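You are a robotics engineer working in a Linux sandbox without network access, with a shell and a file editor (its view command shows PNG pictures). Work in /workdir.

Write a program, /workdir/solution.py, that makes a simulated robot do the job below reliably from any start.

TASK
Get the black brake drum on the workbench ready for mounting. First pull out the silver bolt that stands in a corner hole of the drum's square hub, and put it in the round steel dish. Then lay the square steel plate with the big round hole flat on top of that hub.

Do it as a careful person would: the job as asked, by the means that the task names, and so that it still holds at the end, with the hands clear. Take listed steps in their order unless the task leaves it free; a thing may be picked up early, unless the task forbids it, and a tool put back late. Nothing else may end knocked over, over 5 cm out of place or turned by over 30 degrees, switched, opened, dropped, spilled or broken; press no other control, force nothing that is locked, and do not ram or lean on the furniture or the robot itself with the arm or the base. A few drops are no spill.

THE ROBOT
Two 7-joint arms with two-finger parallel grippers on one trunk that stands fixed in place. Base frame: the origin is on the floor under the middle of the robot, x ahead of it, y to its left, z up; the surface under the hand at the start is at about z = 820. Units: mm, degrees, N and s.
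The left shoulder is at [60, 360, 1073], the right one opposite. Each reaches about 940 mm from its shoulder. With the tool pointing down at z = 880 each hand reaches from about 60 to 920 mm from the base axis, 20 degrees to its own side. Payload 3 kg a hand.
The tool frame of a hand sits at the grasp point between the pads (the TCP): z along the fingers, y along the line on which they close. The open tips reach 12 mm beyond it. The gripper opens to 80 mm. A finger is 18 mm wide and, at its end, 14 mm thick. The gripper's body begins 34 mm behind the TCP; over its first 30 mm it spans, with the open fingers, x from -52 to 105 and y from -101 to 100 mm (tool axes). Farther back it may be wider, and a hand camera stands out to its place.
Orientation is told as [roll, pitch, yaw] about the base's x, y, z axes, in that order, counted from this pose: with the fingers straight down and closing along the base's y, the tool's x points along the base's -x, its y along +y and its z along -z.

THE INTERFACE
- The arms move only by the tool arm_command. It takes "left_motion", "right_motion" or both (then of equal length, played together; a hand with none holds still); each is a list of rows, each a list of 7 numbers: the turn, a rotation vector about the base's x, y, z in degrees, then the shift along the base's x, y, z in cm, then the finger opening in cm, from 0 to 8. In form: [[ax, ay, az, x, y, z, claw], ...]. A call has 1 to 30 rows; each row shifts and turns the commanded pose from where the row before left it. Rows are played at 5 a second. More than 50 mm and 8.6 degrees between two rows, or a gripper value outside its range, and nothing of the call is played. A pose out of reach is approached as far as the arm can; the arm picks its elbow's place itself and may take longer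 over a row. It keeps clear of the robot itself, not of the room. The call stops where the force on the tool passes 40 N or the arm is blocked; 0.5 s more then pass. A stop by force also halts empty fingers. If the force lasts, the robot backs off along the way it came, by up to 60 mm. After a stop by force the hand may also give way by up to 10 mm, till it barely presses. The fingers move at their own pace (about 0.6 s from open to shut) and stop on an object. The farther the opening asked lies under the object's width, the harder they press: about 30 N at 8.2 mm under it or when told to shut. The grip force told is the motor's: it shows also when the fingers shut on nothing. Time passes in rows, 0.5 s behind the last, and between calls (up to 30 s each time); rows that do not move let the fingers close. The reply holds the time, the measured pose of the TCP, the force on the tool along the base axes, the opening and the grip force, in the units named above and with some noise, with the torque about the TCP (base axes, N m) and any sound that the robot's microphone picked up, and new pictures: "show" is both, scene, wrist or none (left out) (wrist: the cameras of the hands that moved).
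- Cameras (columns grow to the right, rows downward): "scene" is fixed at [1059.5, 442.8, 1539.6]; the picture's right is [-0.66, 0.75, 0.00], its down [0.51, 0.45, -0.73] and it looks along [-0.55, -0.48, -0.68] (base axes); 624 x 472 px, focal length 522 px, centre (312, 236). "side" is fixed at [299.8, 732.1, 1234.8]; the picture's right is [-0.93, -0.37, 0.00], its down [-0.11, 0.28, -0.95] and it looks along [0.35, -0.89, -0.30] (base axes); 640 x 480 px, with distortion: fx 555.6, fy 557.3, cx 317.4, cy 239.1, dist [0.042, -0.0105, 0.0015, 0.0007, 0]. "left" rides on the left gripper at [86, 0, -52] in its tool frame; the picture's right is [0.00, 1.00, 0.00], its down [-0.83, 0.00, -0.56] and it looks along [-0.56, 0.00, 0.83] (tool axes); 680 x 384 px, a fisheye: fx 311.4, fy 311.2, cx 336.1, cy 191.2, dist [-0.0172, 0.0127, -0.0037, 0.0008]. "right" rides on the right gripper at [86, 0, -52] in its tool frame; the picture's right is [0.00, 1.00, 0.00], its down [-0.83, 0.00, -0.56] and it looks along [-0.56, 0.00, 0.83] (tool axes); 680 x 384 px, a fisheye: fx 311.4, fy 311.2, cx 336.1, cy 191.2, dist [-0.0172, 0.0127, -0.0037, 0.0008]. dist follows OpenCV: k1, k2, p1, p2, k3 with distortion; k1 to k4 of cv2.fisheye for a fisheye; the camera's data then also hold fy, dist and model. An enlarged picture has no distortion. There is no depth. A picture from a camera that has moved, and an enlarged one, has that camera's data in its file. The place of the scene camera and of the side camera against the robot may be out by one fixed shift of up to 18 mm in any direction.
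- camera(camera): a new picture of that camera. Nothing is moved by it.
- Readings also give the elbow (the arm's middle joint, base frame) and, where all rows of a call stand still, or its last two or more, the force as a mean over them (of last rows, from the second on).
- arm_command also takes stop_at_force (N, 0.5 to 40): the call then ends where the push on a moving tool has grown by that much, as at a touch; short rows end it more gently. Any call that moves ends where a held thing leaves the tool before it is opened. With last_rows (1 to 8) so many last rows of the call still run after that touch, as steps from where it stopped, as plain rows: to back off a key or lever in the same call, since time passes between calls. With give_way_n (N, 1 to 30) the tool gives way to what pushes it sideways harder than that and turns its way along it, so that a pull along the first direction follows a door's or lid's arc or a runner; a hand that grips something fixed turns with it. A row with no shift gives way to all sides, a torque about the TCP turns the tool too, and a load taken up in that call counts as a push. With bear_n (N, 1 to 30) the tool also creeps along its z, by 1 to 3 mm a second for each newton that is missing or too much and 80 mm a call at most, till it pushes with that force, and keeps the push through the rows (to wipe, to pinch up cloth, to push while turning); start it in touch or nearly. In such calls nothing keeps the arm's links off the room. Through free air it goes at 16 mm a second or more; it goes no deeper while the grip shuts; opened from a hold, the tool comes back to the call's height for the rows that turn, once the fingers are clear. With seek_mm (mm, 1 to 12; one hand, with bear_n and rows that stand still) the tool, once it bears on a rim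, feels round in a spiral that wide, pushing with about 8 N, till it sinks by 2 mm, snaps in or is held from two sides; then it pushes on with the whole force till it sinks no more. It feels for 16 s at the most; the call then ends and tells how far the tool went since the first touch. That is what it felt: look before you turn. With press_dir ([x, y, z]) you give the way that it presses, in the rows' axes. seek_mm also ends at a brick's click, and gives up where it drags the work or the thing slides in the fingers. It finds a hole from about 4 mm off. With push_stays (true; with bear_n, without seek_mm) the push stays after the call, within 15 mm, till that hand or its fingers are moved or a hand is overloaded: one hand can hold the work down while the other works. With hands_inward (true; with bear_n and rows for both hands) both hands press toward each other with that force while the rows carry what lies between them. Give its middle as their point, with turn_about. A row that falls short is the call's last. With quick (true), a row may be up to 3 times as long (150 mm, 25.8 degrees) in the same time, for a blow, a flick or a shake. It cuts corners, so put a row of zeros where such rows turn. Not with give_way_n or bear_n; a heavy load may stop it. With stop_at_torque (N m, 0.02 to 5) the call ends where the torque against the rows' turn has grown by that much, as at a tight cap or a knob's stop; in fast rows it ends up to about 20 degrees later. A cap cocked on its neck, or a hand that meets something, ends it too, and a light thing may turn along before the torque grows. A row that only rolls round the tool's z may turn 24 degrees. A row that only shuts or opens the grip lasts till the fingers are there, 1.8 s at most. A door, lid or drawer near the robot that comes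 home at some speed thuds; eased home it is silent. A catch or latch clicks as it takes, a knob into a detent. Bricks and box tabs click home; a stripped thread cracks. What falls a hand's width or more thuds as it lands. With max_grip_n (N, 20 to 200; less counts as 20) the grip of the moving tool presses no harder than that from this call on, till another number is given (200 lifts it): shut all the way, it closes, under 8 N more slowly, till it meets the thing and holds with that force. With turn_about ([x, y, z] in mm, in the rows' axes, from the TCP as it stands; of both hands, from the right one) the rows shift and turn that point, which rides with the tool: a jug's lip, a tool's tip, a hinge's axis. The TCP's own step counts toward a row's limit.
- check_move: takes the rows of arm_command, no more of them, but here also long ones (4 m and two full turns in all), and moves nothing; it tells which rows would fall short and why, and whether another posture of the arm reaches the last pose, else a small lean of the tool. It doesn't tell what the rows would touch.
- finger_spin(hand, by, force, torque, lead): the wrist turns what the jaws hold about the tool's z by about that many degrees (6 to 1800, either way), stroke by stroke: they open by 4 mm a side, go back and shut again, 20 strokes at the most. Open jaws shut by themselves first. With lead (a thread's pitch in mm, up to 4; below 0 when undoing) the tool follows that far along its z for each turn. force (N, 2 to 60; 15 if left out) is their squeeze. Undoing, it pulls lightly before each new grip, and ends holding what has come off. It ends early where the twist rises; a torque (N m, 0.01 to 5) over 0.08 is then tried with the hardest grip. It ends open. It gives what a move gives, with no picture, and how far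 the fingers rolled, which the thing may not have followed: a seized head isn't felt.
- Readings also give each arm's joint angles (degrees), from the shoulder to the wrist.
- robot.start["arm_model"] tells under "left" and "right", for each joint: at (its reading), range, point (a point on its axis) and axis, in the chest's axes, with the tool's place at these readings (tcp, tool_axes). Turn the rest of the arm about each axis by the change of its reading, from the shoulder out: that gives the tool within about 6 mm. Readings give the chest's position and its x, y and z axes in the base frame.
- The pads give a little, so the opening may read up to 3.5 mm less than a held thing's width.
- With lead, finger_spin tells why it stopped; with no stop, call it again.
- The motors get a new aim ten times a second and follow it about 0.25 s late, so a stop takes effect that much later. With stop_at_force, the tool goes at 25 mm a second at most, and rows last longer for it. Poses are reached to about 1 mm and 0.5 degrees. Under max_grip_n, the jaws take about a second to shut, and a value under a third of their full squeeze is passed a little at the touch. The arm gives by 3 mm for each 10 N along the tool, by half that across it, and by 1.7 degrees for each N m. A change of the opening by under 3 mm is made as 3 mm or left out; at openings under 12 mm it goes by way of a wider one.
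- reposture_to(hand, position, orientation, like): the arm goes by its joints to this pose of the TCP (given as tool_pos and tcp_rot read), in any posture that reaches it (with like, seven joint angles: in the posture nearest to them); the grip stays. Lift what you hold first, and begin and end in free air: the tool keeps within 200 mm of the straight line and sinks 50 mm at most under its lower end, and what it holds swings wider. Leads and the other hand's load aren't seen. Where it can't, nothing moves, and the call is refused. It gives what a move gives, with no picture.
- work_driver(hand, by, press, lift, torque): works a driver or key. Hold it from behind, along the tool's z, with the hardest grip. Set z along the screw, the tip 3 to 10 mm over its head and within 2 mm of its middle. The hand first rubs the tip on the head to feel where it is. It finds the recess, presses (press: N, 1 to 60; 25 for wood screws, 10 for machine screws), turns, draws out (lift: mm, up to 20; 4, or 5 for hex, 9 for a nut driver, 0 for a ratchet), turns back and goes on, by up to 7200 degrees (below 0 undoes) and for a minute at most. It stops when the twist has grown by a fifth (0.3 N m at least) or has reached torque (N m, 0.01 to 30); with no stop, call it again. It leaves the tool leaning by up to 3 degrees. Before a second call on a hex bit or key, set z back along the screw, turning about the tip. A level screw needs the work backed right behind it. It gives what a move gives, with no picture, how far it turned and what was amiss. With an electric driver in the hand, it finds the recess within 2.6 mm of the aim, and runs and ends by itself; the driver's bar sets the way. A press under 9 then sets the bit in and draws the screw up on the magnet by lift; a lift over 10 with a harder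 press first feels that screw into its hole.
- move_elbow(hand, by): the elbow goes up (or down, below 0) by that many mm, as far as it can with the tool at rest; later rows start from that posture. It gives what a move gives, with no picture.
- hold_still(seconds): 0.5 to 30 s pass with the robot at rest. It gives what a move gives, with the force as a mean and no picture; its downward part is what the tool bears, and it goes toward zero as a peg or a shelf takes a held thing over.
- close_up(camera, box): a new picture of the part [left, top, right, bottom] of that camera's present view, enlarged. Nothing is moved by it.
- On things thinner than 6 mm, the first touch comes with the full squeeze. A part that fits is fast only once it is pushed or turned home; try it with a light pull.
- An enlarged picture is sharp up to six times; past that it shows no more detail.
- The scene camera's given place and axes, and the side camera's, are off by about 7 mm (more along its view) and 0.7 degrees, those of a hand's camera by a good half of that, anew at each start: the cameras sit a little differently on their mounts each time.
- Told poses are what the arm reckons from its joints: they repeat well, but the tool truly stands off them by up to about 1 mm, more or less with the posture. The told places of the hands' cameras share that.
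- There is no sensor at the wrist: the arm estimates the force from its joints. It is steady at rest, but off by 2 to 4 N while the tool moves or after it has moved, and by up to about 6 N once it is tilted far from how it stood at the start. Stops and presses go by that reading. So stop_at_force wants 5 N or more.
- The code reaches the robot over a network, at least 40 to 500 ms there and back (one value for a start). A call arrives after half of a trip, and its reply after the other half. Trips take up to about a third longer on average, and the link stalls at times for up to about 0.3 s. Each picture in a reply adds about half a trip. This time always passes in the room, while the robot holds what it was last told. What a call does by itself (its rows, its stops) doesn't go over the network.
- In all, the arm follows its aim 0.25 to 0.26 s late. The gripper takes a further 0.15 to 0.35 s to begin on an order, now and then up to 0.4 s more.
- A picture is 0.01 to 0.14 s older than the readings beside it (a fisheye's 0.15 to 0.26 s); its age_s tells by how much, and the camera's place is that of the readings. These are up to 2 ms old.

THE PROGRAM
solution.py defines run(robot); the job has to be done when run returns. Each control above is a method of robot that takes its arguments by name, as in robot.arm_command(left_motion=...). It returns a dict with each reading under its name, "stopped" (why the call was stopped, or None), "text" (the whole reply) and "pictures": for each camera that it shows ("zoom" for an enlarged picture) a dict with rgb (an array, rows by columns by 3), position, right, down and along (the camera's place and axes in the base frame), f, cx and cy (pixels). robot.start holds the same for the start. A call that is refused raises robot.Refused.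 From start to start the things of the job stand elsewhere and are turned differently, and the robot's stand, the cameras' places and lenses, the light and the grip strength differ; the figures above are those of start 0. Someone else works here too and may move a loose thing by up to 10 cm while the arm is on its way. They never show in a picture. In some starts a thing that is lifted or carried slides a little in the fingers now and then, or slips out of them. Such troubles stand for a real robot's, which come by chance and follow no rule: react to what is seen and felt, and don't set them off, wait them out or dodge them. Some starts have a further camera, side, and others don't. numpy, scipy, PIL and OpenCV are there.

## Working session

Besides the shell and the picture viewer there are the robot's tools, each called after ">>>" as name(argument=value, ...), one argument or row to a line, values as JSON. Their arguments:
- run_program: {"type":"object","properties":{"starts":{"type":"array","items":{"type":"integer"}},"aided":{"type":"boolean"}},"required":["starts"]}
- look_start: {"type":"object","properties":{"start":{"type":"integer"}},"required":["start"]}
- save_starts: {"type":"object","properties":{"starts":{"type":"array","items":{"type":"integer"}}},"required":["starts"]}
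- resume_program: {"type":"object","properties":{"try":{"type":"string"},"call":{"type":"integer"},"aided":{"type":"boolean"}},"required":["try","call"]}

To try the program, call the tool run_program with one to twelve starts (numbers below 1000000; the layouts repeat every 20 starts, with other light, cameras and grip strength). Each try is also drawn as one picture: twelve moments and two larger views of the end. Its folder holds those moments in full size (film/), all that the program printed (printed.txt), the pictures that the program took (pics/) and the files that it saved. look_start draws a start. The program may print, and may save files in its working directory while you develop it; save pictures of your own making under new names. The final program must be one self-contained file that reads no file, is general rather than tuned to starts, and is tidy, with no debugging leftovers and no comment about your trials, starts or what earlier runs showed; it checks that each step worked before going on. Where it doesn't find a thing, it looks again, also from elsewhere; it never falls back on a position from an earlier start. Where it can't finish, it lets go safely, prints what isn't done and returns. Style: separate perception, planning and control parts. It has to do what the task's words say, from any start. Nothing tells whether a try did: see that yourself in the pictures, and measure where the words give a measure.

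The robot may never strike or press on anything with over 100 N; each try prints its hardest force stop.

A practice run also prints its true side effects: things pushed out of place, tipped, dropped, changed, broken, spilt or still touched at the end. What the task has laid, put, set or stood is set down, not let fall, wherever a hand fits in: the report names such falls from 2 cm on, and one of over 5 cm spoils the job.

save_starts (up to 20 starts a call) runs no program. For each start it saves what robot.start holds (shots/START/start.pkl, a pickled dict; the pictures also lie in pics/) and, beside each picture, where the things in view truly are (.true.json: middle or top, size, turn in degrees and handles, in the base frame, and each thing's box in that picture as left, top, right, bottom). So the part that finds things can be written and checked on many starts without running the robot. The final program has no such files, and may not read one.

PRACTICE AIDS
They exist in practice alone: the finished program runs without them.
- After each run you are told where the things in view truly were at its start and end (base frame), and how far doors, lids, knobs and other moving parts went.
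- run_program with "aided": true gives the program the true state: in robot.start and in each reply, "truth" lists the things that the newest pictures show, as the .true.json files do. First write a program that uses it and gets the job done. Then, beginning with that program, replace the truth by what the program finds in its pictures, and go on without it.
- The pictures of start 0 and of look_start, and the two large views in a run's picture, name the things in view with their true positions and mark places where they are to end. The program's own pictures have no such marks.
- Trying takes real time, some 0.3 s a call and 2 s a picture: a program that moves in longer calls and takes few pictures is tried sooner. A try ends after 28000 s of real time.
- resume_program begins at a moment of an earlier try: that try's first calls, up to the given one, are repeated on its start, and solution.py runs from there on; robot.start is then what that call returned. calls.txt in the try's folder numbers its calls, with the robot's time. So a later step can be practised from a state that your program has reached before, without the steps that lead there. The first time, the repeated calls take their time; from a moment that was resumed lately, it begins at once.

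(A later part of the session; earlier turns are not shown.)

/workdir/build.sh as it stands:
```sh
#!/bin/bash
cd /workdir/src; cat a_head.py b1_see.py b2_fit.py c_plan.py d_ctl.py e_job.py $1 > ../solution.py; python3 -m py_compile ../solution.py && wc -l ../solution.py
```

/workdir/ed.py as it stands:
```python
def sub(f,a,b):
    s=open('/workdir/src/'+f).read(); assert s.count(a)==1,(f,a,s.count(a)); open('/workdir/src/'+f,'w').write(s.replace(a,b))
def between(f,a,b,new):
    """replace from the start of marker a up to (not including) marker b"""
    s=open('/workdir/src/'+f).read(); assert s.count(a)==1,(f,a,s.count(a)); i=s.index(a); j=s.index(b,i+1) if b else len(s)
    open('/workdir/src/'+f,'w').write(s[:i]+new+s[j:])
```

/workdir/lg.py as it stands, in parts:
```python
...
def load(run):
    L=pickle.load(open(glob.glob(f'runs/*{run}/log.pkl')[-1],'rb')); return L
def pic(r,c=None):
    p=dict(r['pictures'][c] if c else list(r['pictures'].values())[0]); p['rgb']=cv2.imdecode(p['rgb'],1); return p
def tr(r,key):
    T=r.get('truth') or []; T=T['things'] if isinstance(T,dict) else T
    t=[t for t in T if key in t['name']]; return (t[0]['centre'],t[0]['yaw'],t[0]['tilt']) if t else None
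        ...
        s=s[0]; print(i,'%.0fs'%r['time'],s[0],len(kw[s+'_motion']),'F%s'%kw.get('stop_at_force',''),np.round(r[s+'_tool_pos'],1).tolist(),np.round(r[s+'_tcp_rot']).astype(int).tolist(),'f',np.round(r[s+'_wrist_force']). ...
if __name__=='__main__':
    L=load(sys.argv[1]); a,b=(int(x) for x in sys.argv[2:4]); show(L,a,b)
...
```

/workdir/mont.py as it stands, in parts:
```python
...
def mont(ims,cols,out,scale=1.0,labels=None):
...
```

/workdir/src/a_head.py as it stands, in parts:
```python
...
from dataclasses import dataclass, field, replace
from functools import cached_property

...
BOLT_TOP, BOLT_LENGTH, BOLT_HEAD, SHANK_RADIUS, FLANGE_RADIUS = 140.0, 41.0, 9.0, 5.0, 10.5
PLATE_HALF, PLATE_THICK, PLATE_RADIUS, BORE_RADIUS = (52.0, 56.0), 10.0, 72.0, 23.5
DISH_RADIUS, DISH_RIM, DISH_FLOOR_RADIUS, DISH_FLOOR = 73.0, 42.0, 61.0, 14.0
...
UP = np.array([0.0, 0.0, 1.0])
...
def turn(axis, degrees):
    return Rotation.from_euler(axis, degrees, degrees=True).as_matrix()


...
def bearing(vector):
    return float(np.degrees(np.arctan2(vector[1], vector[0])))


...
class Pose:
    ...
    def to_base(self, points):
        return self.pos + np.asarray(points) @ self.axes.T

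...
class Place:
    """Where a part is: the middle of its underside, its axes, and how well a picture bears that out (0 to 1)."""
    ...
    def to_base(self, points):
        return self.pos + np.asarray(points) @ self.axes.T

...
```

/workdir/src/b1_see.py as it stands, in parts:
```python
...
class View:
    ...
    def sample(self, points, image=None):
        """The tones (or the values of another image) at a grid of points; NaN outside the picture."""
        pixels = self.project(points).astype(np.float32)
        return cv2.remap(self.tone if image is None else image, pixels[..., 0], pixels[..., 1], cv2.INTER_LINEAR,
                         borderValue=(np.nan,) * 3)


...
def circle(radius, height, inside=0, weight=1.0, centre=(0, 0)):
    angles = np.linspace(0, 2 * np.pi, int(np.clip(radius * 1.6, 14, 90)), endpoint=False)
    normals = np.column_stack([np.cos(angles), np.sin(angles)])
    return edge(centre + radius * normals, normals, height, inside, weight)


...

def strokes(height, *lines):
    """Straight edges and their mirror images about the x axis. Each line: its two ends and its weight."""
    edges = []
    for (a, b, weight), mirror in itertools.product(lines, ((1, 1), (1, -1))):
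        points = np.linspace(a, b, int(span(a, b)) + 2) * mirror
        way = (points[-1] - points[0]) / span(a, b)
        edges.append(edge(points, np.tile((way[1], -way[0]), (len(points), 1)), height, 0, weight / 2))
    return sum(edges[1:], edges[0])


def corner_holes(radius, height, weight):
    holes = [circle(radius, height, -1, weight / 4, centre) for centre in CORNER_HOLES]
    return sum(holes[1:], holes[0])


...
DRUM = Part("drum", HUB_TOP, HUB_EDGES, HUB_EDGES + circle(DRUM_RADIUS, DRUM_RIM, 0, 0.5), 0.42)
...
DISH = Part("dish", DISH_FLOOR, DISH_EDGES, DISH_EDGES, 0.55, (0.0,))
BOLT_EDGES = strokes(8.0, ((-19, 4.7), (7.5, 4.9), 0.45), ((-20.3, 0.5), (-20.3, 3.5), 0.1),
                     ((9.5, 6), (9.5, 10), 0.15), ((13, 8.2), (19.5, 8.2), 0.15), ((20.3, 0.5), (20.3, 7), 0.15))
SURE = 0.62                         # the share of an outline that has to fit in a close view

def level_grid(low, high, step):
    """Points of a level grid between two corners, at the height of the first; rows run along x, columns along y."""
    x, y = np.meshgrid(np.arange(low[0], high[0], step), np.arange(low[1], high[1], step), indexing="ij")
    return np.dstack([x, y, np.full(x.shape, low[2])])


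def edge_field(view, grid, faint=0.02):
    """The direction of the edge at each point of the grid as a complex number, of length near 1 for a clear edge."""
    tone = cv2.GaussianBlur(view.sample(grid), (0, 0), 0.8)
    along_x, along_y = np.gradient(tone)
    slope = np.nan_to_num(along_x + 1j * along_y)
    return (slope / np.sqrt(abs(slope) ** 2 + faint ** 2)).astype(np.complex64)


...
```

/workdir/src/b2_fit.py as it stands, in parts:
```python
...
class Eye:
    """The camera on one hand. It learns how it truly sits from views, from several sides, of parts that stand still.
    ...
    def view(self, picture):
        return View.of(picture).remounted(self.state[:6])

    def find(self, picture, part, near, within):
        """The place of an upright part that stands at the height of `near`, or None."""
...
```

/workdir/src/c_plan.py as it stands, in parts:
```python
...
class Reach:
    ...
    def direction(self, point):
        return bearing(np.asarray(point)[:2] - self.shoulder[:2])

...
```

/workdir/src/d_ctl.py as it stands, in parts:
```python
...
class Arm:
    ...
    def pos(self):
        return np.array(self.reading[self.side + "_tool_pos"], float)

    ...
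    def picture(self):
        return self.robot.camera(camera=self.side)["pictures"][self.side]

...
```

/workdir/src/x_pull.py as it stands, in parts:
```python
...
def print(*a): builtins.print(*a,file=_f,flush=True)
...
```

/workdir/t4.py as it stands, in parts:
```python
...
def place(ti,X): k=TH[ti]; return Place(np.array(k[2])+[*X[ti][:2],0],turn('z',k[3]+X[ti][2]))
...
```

>>> run_program(
  starts=[22,26,27,31,32,36],
  aided=true,
)

```text
start 22: the program ran to its end; ended at 86 s after 56 calls; force stops 0; side effects: drum right bolt1 was dropped, not set down; silver flange bolt was let fall 14 cm into its place; picture: runs/015_start22/film.png
truly, at the start (base frame, mm): silver flange bolt middle [708.0, -89.0, 939.0], turned -135.0 degrees; steel parts dish middle [504.0, -182.0, 841.0], turned -162.0 degrees; steel setting plate middle [663.0, 197.0, 825.0], turned 66.0 degrees; right brake drum middle [757.0, -92.0, 888.0], turned -135.0 degrees; washer middle [538.0, -203.0, 835.0], turned -167.0 degrees; nut middle [507.0, -193.0, 838.0], turned -97.0 degrees; washer middle [481.0, -214.0, 835.0], turned -167.0 degrees; nut middle [524.0, -157.0, 838.0], turned -157.0 degrees; nut middle [479.0, -162.0, 838.0], turned -127.0 degrees; crumpled paper ball middle [706.0, -497.0, 846.0], turned -135.0 degrees
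truly, at the end (base frame, mm): silver flange bolt middle [590.0, -138.0, 840.0], turned -89.0 degrees; steel parts dish middle [504.0, -182.0, 841.0], turned -162.0 degrees; steel setting plate middle [663.0, 197.0, 825.0], turned 66.0 degrees; right brake drum middle [757.0, -92.0, 888.0], turned -135.0 degrees; nut middle [524.0, -157.0, 838.0], turned -157.0 degrees; washer middle [538.0, -203.0, 835.0], turned -167.0 degrees; nut middle [507.0, -193.0, 838.0], turned -97.0 degrees; nut middle [479.0, -162.0, 838.0], turned -127.0 degrees; washer middle [481.0, -214.0, 835.0], turned -167.0 degrees; sponge middle [912.0, 49.0, 836.0]; crumpled paper ball middle [706.0, -497.0, 846.0], turned -135.0 degrees
[37 57s] DROP line [ 588. -139. 1021.]
[50 76s] LIES [590.0, -138.0, 840.0] 0 drum [151. -83.] r 173 dish 96
[56 85s] end

start 26: the program ran to its end; ended at 259 s after 161 calls; force stops 1, the hardest at 40 N; side effects: drum right bolt1 was dropped, not set down; silver flange bolt was let fall 15 cm into its place; picture: runs/015_start26/film.png
truly, at the start (base frame, mm): silver flange bolt middle [669.0, 321.0, 939.0], turned 1.0 degrees; steel parts dish middle [552.0, 111.0, 841.0], turned -149.0 degrees; steel setting plate middle [367.0, 502.0, 825.0], turned 23.0 degrees; right brake drum middle [636.0, 357.0, 888.0], turned 1.0 degrees; washer middle [537.0, 74.0, 835.0], turned -154.0 degrees; nut middle [557.0, 100.0, 838.0], turned -84.0 degrees; nut middle [523.0, 125.0, 838.0], turned -114.0 degrees; washer middle [590.0, 98.0, 835.0], turned -154.0 degrees; nut middle [566.0, 140.0, 838.0], turned -144.0 degrees; sponge middle [560.0, 630.0, 836.0]; yellow flange bolt middle [612.0, 765.0, 840.0], turned 21.0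 degrees; yellow flange bolt middle [600.0, 800.0, 840.0], turned -16.0 degrees; crumpled paper ball middle [801.0, 98.0, 846.0], turned -90.0 degrees
truly, at the end (base frame, mm): silver flange bolt middle [559.0, 221.0, 828.0], turned 56.0 degrees; steel parts dish middle [552.0, 111.0, 841.0], turned -149.0 degrees; steel setting plate middle [367.0, 502.0, 825.0], turned 23.0 degrees; right brake drum middle [636.0, 357.0, 888.0], turned 1.0 degrees; nut middle [565.0, 140.0, 838.0], turned -144.0 degrees; nut middle [523.0, 124.0, 838.0], turned -114.0 degrees; nut middle [558.0, 101.0, 838.0], turned -83.0 degrees; washer middle [589.0, 98.0, 835.0], turned -154.0 degrees; washer middle [537.0, 74.0, 835.0], turned -154.0 degrees; crumpled paper ball middle [799.0, 98.0, 846.0], turned -90.0 degrees
[41 60s] DROP line [ 614.  231. 1021.]
[54 80s] LIES [822.0, 173.0, 828.0] 79 drum [ 181. -187.] r 260 dish 276
[71 108s]   score 0.40 grasp at [-2.  0.] tw -0 tilt -12 open 30 dz 1.2 w 7.8 7.8
[76 115s] DROP line [ 658.  285. 1021.]
[89 135s] LIES [581.0, 270.0, 927.0] 78 drum [-58. -86.] r 103 dish 162
[104 160s]   score 0.62 grasp at [-10.  -0.] tw 0 tilt 0 open 30 dz 0.4 w 7.8 7.8
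[109 174s] DROP dish [560.  89. 820.]
[122 196s] LIES [555.0, 87.0, 847.0] 89 drum [ -87. -268.] r 282 dish 23
[138 222s]   score 0.49 grasp at [-4.  0.] tw 0 tilt 0 open 30 dz 3.3 w 7.6 7.6
[142 230s] DROP line [ 637.  245. 1021.]
[155 250s] LIES [559.0, 221.0, 828.0] 79 drum [ -81. -134.] r 157 dish 111
[161 259s] no grasp
[161 259s] end

start 27: the program ran to its end; ended at 262 s after 167 calls; force stops 0; side effects: silver flange bolt was let fall 5 cm into its place; picture: runs/015_start27/film.png
truly, at the start (base frame, mm): silver flange bolt middle [773.0, -121.0, 939.0], turned 134.0 degrees; steel parts dish middle [406.0, -182.0, 841.0], turned 83.0 degrees; steel setting plate middle [632.0, 107.0, 825.0], turned 38.0 degrees; right brake drum middle [770.0, -170.0, 888.0], turned 135.0 degrees; nut middle [420.0, -211.0, 838.0], turned 88.0 degrees; washer middle [373.0, -204.0, 835.0], turned 78.0 degrees; nut middle [394.0, -180.0, 838.0], turned 148.0 degrees; nut middle [435.0, -168.0, 838.0], turned 118.0 degrees; washer middle [387.0, -148.0, 835.0], turned 78.0 degrees
truly, at the end (base frame, mm): silver flange bolt middle [758.0, -109.0, 939.0], turned 34.0 degrees; steel parts dish middle [406.0, -182.0, 841.0], turned 83.0 degrees; steel setting plate middle [632.0, 107.0, 825.0], turned 38.0 degrees; right brake drum middle [770.0, -170.0, 888.0], turned 135.0 degrees; sponge middle [877.0, 14.0, 836.0]; yellow flange bolt middle [1009.0, 73.0, 840.0], turned -24.0 degrees; yellow flange bolt middle [1025.0, 106.0, 840.0], turned -61.0 degrees; nut middle [436.0, -160.0, 838.0], turned 122.0 degrees; yellow flange bolt middle [1059.0, 122.0, 840.0], turned -98.0 degrees; nut middle [417.0, -220.0, 838.0], turned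 85.0 degrees; nut middle [394.0, -180.0, 838.0], turned 148.0 degrees; yellow flange bolt middle [1075.0, 156.0, 840.0], turned -135.0 degrees; washer middle [387.0, -148.0, 835.0], turned 78.0 degrees
[37 60s] DROP hub [ 767. -119. 1021.]
[50 81s] LIES [790.0, -134.0, 950.0] 77 drum [ 11. -39.] r 41 dish 387
[65 110s]   score 0.40 grasp at [0. 0.] tw -90 tilt 0 open 61 dz 0.3 w 41.5 41.5
[69 117s] DROP dish [ 412. -195.  820.]
[82 137s] LIES [425.0, -174.0, 842.0] 79 drum [240. 248.] r 345 dish 20
[98 161s]   score 0.57 grasp at [-4.  0.] tw 0 tilt 0 open 30 dz 8.2 w 7.7 7.7
[102 168s] DROP line [ 678. -152. 1021.]
[115 188s] LIES [681.0, -150.0, 927.0] 79 drum [77. 49.] r 91 dish 277
[130 215s]   score 0.76 grasp at [-6.  0.] tw 0 tilt -12 open 30 dz 0.3 w 8.2 8.2
[134 222s] DROP hub [ 770. -116. 1021.]
[161 250s] LIES [758.0, -109.0, 939.0] 30 drum [ 52. -34.] r 62 dish 359
[167 262s] end

start 31: the program ran to its end; ended at 94 s after 57 calls; force stops 0; side effects: silver flange bolt was let fall 4 cm into its place; picture: runs/015_start31/film.png
truly, at the start (base frame, mm): silver flange bolt middle [551.0, 269.0, 939.0], turned -87.0 degrees; steel parts dish middle [317.0, 64.0, 841.0], turned 7.0 degrees; steel setting plate middle [295.0, 550.0, 825.0], turned -44.0 degrees; right brake drum middle [586.0, 304.0, 888.0], turned -87.0 degrees; nut middle [338.0, 40.0, 838.0], turned 42.0 degrees; washer middle [346.0, 91.0, 835.0], turned 2.0 degrees; nut middle [317.0, 76.0, 838.0], turned 72.0 degrees; nut middle [293.0, 43.0, 838.0], turned 12.0 degrees; washer middle [288.0, 91.0, 835.0], turned 2.0 degrees; sponge middle [560.0, 630.0, 836.0]
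truly, at the end (base frame, mm): silver flange bolt middle [558.0, 281.0, 954.0], turned -43.0 degrees; steel parts dish middle [317.0, 64.0, 841.0], turned 7.0 degrees; steel setting plate middle [295.0, 550.0, 825.0], turned -44.0 degrees; right brake drum middle [586.0, 304.0, 888.0], turned -87.0 degrees; crumpled paper ball middle [801.0, 98.0, 846.0], turned -90.0 degrees; washer middle [346.0, 91.0, 835.0], turned 2.0 degrees; nut middle [317.0, 76.0, 838.0], turned 72.0 degrees; nut middle [338.0, 40.0, 838.0], turned 42.0 degrees; washer middle [288.0, 91.0, 835.0], turned 2.0 degrees; nut middle [293.0, 43.0, 838.0], turned 12.0 degrees; sponge middle [560.0, 630.0, 836.0]
[38 62s] DROP hub [ 550.  271. 1021.]
[51 85s] LIES [558.0, 281.0, 954.0] 49 drum [ 22. -30.] r 37 dish 324
[57 93s] end

start 32: the program ran to its end; ended at 54 s after 33 calls; force stops 0; side effects: none; picture: runs/015_start32/film.png
truly, at the start (base frame, mm): silver flange bolt middle [697.0, -85.0, 939.0], turned -166.0 degrees; steel parts dish middle [451.0, -344.0, 841.0], turned 99.0 degrees; steel setting plate middle [559.0, 365.0, 825.0], turned 43.0 degrees; right brake drum middle [738.0, -113.0, 888.0], turned -166.0 degrees; sponge middle [710.0, 230.0, 836.0]; nut middle [475.0, -322.0, 838.0], turned 134.0 degrees; nut middle [473.0, -368.0, 838.0], turned 104.0 degrees; nut middle [439.0, -345.0, 838.0], turned 164.0 degrees; washer middle [423.0, -316.0, 835.0], turned 94.0 degrees
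truly, at the end (base frame, mm): silver flange bolt middle [706.0, -66.0, 944.0], turned 172.0 degrees; steel parts dish middle [451.0, -344.0, 841.0], turned 99.0 degrees; steel setting plate middle [559.0, 365.0, 825.0], turned 43.0 degrees; right brake drum middle [738.0, -113.0, 888.0], turned -166.0 degrees; sponge middle [710.0, 230.0, 836.0]; nut middle [475.0, -322.0, 838.0], turned 134.0 degrees; crumpled paper ball middle [951.0, -302.0, 846.0], turned -90.0 degrees; washer middle [423.0, -316.0, 835.0], turned 94.0 degrees; nut middle [473.0, -368.0, 838.0], turned 104.0 degrees; nut middle [439.0, -345.0, 838.0], turned 164.0 degrees; washer middle [425.0, -374.0, 835.0], turned 94.0 degrees
Traceback (most recent call last):
  File "solution.py", line 1438, in run
    try: _real_run(p)
         ~~~~~~~~~^^^
  File "solution.py", line 1375, in run
    Job(robot).run()
    ~~~~~~~~~~~~~~^^
  File "solution.py", line 1388, in _drop_run
    self.pull_bolt(arm, CORNER_HOLES[3]); origin = arm.aim.pos
    ~~~~~~~~~~~~~~^^^^^^^^^^^^^^^^^^^^^^
  File "solution.py", line 1163, in pull_bolt
    arm.move([arm.aim.at_height(grasp.pos[2] + HOVER)], SLOW)
    ~~~~~~~~^^^^^^^^^^^^^^^^^^^^^^^^^^^^^^^^^^^^^^^^^^^^^^^^^
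  File "solution.py", line 966, in move
    raise Trouble(f"the {self.side} arm was stopped ({stopped})")
<run_path>.Trouble: the right arm was stopped (stopped in row 4 (right hand): the held thing left the tool; the commanded pose is now the measured one)

[33 54s] end

start 36: the program ran to its end; ended at 274 s after 164 calls; force stops 0; side effects: drum right bolt1 was dropped, not set down; silver flange bolt was let fall 9 cm into its place; picture: runs/015_start36/film.png
truly, at the start (base frame, mm): silver flange bolt middle [651.0, -98.0, 939.0], turned -124.0 degrees; steel parts dish middle [591.0, -362.0, 841.0], turned -111.0 degrees; steel setting plate middle [818.0, 323.0, 825.0], turned -132.0 degrees; right brake drum middle [699.0, -91.0, 888.0], turned -124.0 degrees; nut middle [560.0, -369.0, 838.0], turned -76.0 degrees; nut middle [584.0, -331.0, 838.0], turned -106.0 degrees; nut middle [602.0, -367.0, 838.0], turned -46.0 degrees; washer middle [629.0, -349.0, 835.0], turned -116.0 degrees; washer middle [601.0, -400.0, 835.0], turned -116.0 degrees; crumpled paper ball middle [706.0, -497.0, 846.0], turned -135.0 degrees
truly, at the end (base frame, mm): silver flange bolt middle [618.0, -346.0, 842.0], turned 165.0 degrees; steel parts dish middle [591.0, -362.0, 841.0], turned -111.0 degrees; steel setting plate middle [818.0, 323.0, 825.0], turned -132.0 degrees; right brake drum middle [699.0, -91.0, 888.0], turned -124.0 degrees; nut middle [597.0, -365.0, 838.0], turned -50.0 degrees; washer middle [602.0, -400.0, 835.0], turned -116.0 degrees; washer middle [629.0, -349.0, 835.0], turned -116.0 degrees; nut middle [560.0, -369.0, 838.0], turned -76.0 degrees; nut middle [584.0, -331.0, 838.0], turned -106.0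 degrees; crumpled paper ball middle [706.0, -497.0, 846.0], turned -135.0 degrees
[37 62s] DROP hub [ 648. -102. 1021.]
[50 82s] LIES [661.0, -76.0, 950.0] 79 drum [  8. -41.] r 42 dish 295
[65 108s]   score 0.61 grasp at [0. 0.] tw -90 tilt 0 open 61 dz 1.6 w 40.9 40.9
[69 116s] DROP hub [ 652. -106. 1021.]
[82 137s] LIES [671.0, -120.0, 950.0] 79 drum [39. -8.] r 40 dish 256
[97 165s]   score 0.59 grasp at [0. 0.] tw -90 tilt 0 open 61 dz -0.9 w 40.8 40.8
[101 171s] DROP hub [ 650. -101. 1021.]
[114 192s] LIES [625.0, -151.0, 927.0] 79 drum [ 91. -29.] r 95 dish 215
[129 220s]   score 0.65 grasp at [15.  0.] tw 0 tilt 0 open 41 dz 1.3 w 19.4 19.4
[133 226s] DROP dish [ 605. -364.  820.]
[146 247s] LIES [622.0, -382.0, 842.0] 79 drum [284.  97.] r 300 dish 36
[162 273s]   score 0.59 grasp at [-4. -0.] tw 0 tilt 0 open 30 dz 2.0 w 7.7 7.7
all last):
  File "solution.py", line 1438, in run
    try: _real_run(p)
         ~~~~~~~~~^^^
  File "solution.py", line 1375, in run
    Job(robot).run()
    ~~~~~~~~~~~~~~^^
  File "solution.py", line 1395, in _drop_run
    self.go(arm, [Pose(at, arm.aim.yaw if k == 0 else arm.reach.direction(at) + rng.uniform(-70, 70), arm.aim.tilt if k == 0 else 0).at_height(z)], pace=CARRY)
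    ~~~~~~~^^^^^^^^^^^^^^^^^^^^^^^^^^^^^^^^^^^^^^^^^^^^^^^^^^^^^^^^^^^^^^^^^^^^^^^^^^^^^^^^^^^^^^^^^^^^^^^^^^^^^^^^^^^^^^^^^^^^^^^^^^^^^^^^^^^^^^^^^^^^^^^^^^^^
  File "solution.py", line 1027, in go
    arm.move(waypoints, pace)
    ~~~~~~~~^^^^^^^^^^^^^^^^^
  File "solution.py", line 966, in move
    raise Trouble(f"the {self.side} arm was stopped ({stopped})")
<run_path>.Trouble: the right arm was stopped (stopped in row 3 (right hand): the held thing left the tool; the commanded pose is now the measured one)

[164 274s] end
```

```bash
cd /workdir && python3 - <<'E'
from ed import *
between('b1_see.py','def strokes(','def corner_holes','')
between('b1_see.py','BOLT_EDGES =','SURE = 0.62','')
sub('a_head.py','from functools import cached_property','from functools import cached_property, lru_cache')
sub('a_head.py','PLATE_HALF, PLATE_THICK,','''BOLT_RINGS = np.array([(along, 4.8) for along in np.linspace(-20.5, 9.0, 11)]     # from its middle, and radius
                      + [(9.5, FLANGE_RADIUS), (11.3, FLANGE_RADIUS)] + [(along, 8.2) for along in (14.5, 17.5, 20.5)])
PLATE_HALF, PLATE_THICK,''')
E
cat > src/b3_bolt.py <<'E'
PATCH, SLANT_STEP, SPIN_STEP = 112, 10.0, 7.5       # width of the patches in which a loose bolt is sought; angles


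@lru_cache(maxsize=None)
def bolt_template(slant, spin):
    """The spectrum of the bolt's silhouette, seen that far from side-on and with its head in that direction."""
    steps = fft.fftfreq(PATCH, 1 / PATCH)
    spot = (steps[:, None] + 1j * steps)[..., None] * np.exp(-1j * np.radians(spin))
    along, radius = BOLT_RINGS.T
    depth = radius * np.sin(np.radians(slant)) * np.sqrt(np.maximum(1 - (spot.imag / radius) ** 2, 0))
    reach = np.minimum(radius - abs(spot.imag), depth + 0.3 - abs(spot.real - along * np.cos(np.radians(slant))))
    solid = np.minimum(np.interp(spot.real[..., 0] / np.cos(np.radians(min(slant, 85))), along, radius, -9, -9)
                       - abs(spot.imag[..., 0]), 9)
    inside = np.clip(np.maximum(reach.max(axis=2), solid) + 0.5, 0, 1)
    slope = sum(way * ndimage.gaussian_filter(inside, 0.7, order, mode="wrap") for way, order in ((1, (1, 0)), (1j, (0, 1))))
    template = slope ** 2 / (abs(slope) + 1e-6)
    return np.conj(fft.fft2(template / np.sqrt(120 * abs(template).sum()))).astype(np.complex64)


def bolt_scorer(view, centre, spots):
    """A function that tells, for a direction of the bolt's axis, how well the view shows its middle at each spot."""
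    sight = centre - view.pos
    distance = np.linalg.norm(sight)
    axes = Rotation.align_vectors([sight], [UP])[0].as_matrix()
    edges = edge_field(view, centre + level_grid((-PATCH / 2, -PATCH / 2, 0), (PATCH / 2, PATCH / 2), 1.0) @ axes.T, 0.025)
    spectrum = fft.fft2(edges ** 2)
    local = (spots - view.pos) @ axes
    cells = np.clip(np.rint(local[:, :2] / local[:, 2:] * distance + PATCH / 2).astype(int), 0, PATCH - 1) @ (PATCH, 1)

    @lru_cache(maxsize=None)
    def scores(slant, spin):
        return fft.ifft2(spectrum * bolt_template(slant, spin)).real.ravel()

    def score(direction):
        way = direction @ axes
        slant = np.degrees(np.arcsin(min(abs(way[2]), 1)))
        return scores(SLANT_STEP * round(slant / SLANT_STEP), SPIN_STEP * round(bearing(way) / SPIN_STEP))[cells]

    return score


def fit_bolt(views, centre, within=26.0):
    """The place of the loose bolt's middle, with its z toward the head, that the views bear out best near a point."""
    poses = [(yaw, lean) for lean in range(0, 181, 10)
             for yaw in np.linspace(0, 360, int(40 * np.sin(np.radians(lean))) + 1, endpoint=False)]
    for half, step in ((within, 2.0), (5.0, 1.0)):
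        steps = np.arange(-half, half + 0.1, step)
        spots = centre + np.array(np.meshgrid(steps, steps, steps[abs(steps) < 17])).reshape(3, -1).T
        scorers = [bolt_scorer(view, centre, spots) for view in views]
        places = []
        for yaw, lean in poses:
            axes = turn("yz", [lean, yaw])
            scores = sum(score(axes[:, 2]) for score in scorers) / len(views)
            places.append(Place(spots[np.argmax(scores)], axes, float(scores.max())))
        best = max(places, key=lambda place: place.score)
        centre = best.pos
    return best


E
sed -i 's/b2_fit.py c_plan.py/b2_fit.py b3_bolt.py c_plan.py/' build.sh
cat > t11.py <<'E'
exec(''.join(open('src/'+f).read() for f in ('a_head.py','b1_see.py','b2_fit.py','b3_bolt.py','c_plan.py')))
from lg import *
from mont import mont
import time,re
def eye_of(L):
    eye=Eye()
    for i,(n,kw,r) in enumerate(L[:34]):
        if n=='camera' and kw['camera']!='scene' and tr(r,'silver') and tr(r,'silver')[2]<3 and tr(r,'drum'):
            c,yaw,_=tr(r,'drum'); d=eye.find(pic(r),DRUM,np.array([*c[:2],820.]),30)
    return eye
def draw(v,b,c,half=45):
    sight=c-v.pos; axes=Rotation.align_vectors([sight],[UP])[0].as_matrix(); k=2.5
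    g=c+level_grid((-half,-half,0),(half,half),1/k)@axes.T
    im=np.nan_to_num(v.sample(g,v.picture['rgb'].astype(np.float32))).astype(np.uint8)[...,::-1].copy()
    for s,r in BOLT_RINGS[[0,11,15]]:
        P=(b.to_base(circle(r,s).points)-v.pos)@axes; P=(P[:,:2]/P[:,2:]*np.linalg.norm(sight)+half)*k
        for p in P: cv2.circle(im,(int(p[1]),int(p[0])),1,(0,0,255),-1)
    return im
if __name__=='__main__':
  out=[]; lab=[]; rng=np.random.default_rng(0)
  for run in sorted(glob.glob('runs/015_*')):
    L=load(run[5:]); eye=eye_of(L)
    for m in re.finditer(r'\[(\d+) \d+s\] LIES \[(.*?)\] (\d+)',open(run+'/printed.txt').read()):
        i=int(m[1]); c=np.array(eval(m[2]),float)
        C=[k for k,(n,kw,r) in enumerate(L) if n=='camera' and kw['camera']!='scene']
        V=[eye.view(pic(L[k][2])) for k in [k for k in C if k<i][-3:]+[k for k in C if k>i][:2]]
        V=[v for v in V if np.isfinite(v.sample(c[None,None])).all()]
        t=time.time(); b=fit_bolt(V,c+rng.normal(0,6,3)); 
        print(run[9:],len(V),'%.2f'%b.score,(b.pos-c).round(),'lean %.0f true %s'%(b.lean,m[3]),'%.1fs'%(time.time()-t))
        out+=[draw(v,b,c) for v in (V[0],V[-1])]; lab+=[run[9:],'%.2f'%b.score]
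  mont(out,8,'v/m.png',1.0,lab)
E
python3 t11.py
```

```text
start22 5 0.38 [ 5.  0. -2.] lean 20 true 0 2.2s
start26 5 0.24 [  4.  -7. -14.] lean 130 true 79 0.5s
start26 5 0.26 [ 2.  6. -1.] lean 70 true 78 0.5s
start26 5 0.31 [-21. -10. -17.] lean 170 true 89 0.5s
start26 5 0.20 [-2. 11. 13.] lean 80 true 79 0.5s
start27 5 0.47 [-2.  3.  5.] lean 60 true 77 0.5s
start27 5 0.41 [-1. -1.  4.] lean 90 true 79 0.4s
start27 5 0.66 [-1.  1.  3.] lean 80 true 79 0.5s
start27 5 0.63 [0. 1. 1.] lean 30 true 30 0.5s
start31 5 0.44 [-2. -1.  3.] lean 60 true 49 0.5s
start36 5 0.56 [-0. -0.  3.] lean 70 true 79 0.4s
start36 5 0.51 [ 0. -2.  1.] lean 80 true 79 0.4s
start36 5 0.64 [ 0.  0. -0.] lean 80 true 79 0.4s
start36 5 0.57 [-22. -20.   4.] lean 170 true 79 0.4s
```

View /workdir/v/m.png

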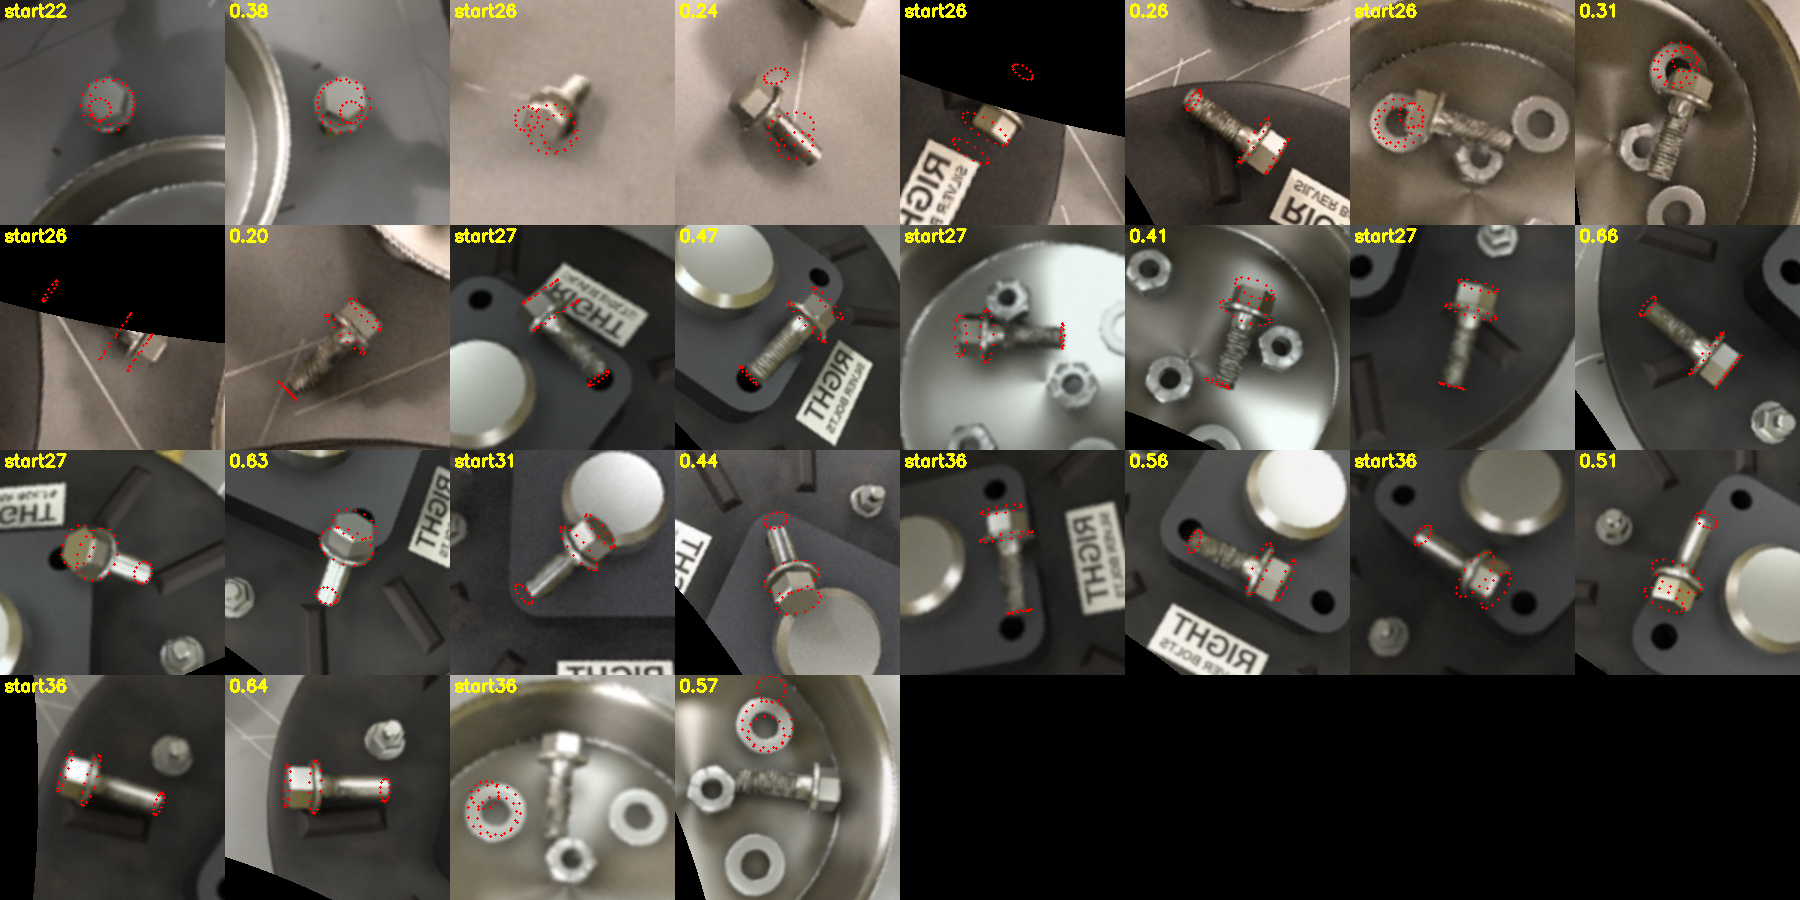

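```bash
cd /workdir && cat > t12.py <<'E'
from t11 import *
for run in ('015_start26','015_start27'):
    L=load(run); eye=Eye()
    for i,(n,kw,r) in enumerate(L[:40]):
        if n=='camera' and kw['camera']!='scene' and tr(r,'drum'):
            c,yaw,_=tr(r,'drum'); d=eye.find(pic(r),DRUM,np.array([*c[:2],820.]),30); print(i,kw,c,None if d is None else (d.pos.round(1),round(d.score,2)),eye.state[:6].round(2),tr(r,'silver'))
E
python3 t12.py
```

```text
8 {'camera': 'left'} [636.0, 357.0, 888.0] None [0. 0. 0. 0. 0. 0.] ([669.0, 321.0, 939.0], 1.0, 0)
11 {'camera': 'left'} [636.0, 357.0, 888.0] None [0. 0. 0. 0. 0. 0.] ([669.0, 321.0, 939.0], 1.0, 0)
14 {'camera': 'left'} [636.0, 357.0, 888.0] (array([605.4, 369.4, 820. ]), 0.65) [  0.     1.39 -11.79  -0.14   0.07   0.05] ([669.0, 321.0, 939.0], 1.0, 0)
17 {'camera': 'left'} [636.0, 357.0, 888.0] None [  0.     1.39 -11.79  -0.14   0.07   0.05] ([669.0, 321.0, 939.0], 1.0, 0)
20 {'camera': 'left'} [636.0, 357.0, 888.0] None [  0.     1.39 -11.79  -0.14   0.07   0.05] ([669.0, 321.0, 939.0], 1.0, 0)
24 {'camera': 'left'} [636.0, 357.0, 888.0] None [  0.     1.39 -11.79  -0.14   0.07   0.05] ([669.0, 321.0, 939.0], 1.0, 0)
28 {'camera': 'left'} [636.0, 357.0, 888.0] None [  0.     1.39 -11.79  -0.14   0.07   0.05] ([669.0, 321.0, 940.0], 1.0, 1)
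8 {'camera': 'right'} [770.0, -170.0, 888.0] (array([ 715.3, -167.6,  820. ]), 0.67) [ 0.    0.5  -4.19 -0.07 -0.11 -0.07] ([773.0, -121.0, 939.0], 134.0, 0)
11 {'camera': 'right'} [770.0, -170.0, 888.0] None [ 0.    0.5  -4.19 -0.07 -0.11 -0.07] ([773.0, -121.0, 939.0], 134.0, 0)
14 {'camera': 'right'} [770.0, -170.0, 888.0] (array([ 776.3, -170.1,  820. ]), 0.83) [ 0.    0.05 -0.46 -0.   -0.11 -0.08] ([773.0, -121.0, 939.0], 134.0, 0)
17 {'camera': 'right'} [770.0, -170.0, 888.0] (array([ 770.3, -169.9,  820. ]), 0.84) [ 5.01 -1.25 -1.6   0.07  0.06 -0.1 ] ([773.0, -121.0, 939.0], 134.0, 0)
21 {'camera': 'right'} [770.0, -170.0, 888.0] (array([ 770.2, -169.6,  820. ]), 0.87) [ 5.06 -1.08 -1.62  0.11  0.07 -0.13] ([773.0, -121.0, 939.0], 134.0, 0)
25 {'camera': 'right'} [770.0, -170.0, 888.0] (array([ 770.3, -169.8,  820. ]), 0.62) [ 5.1  -1.29 -1.62  0.04  0.06 -0.14] ([773.0, -121.0, 939.0], 134.0, 0)
```

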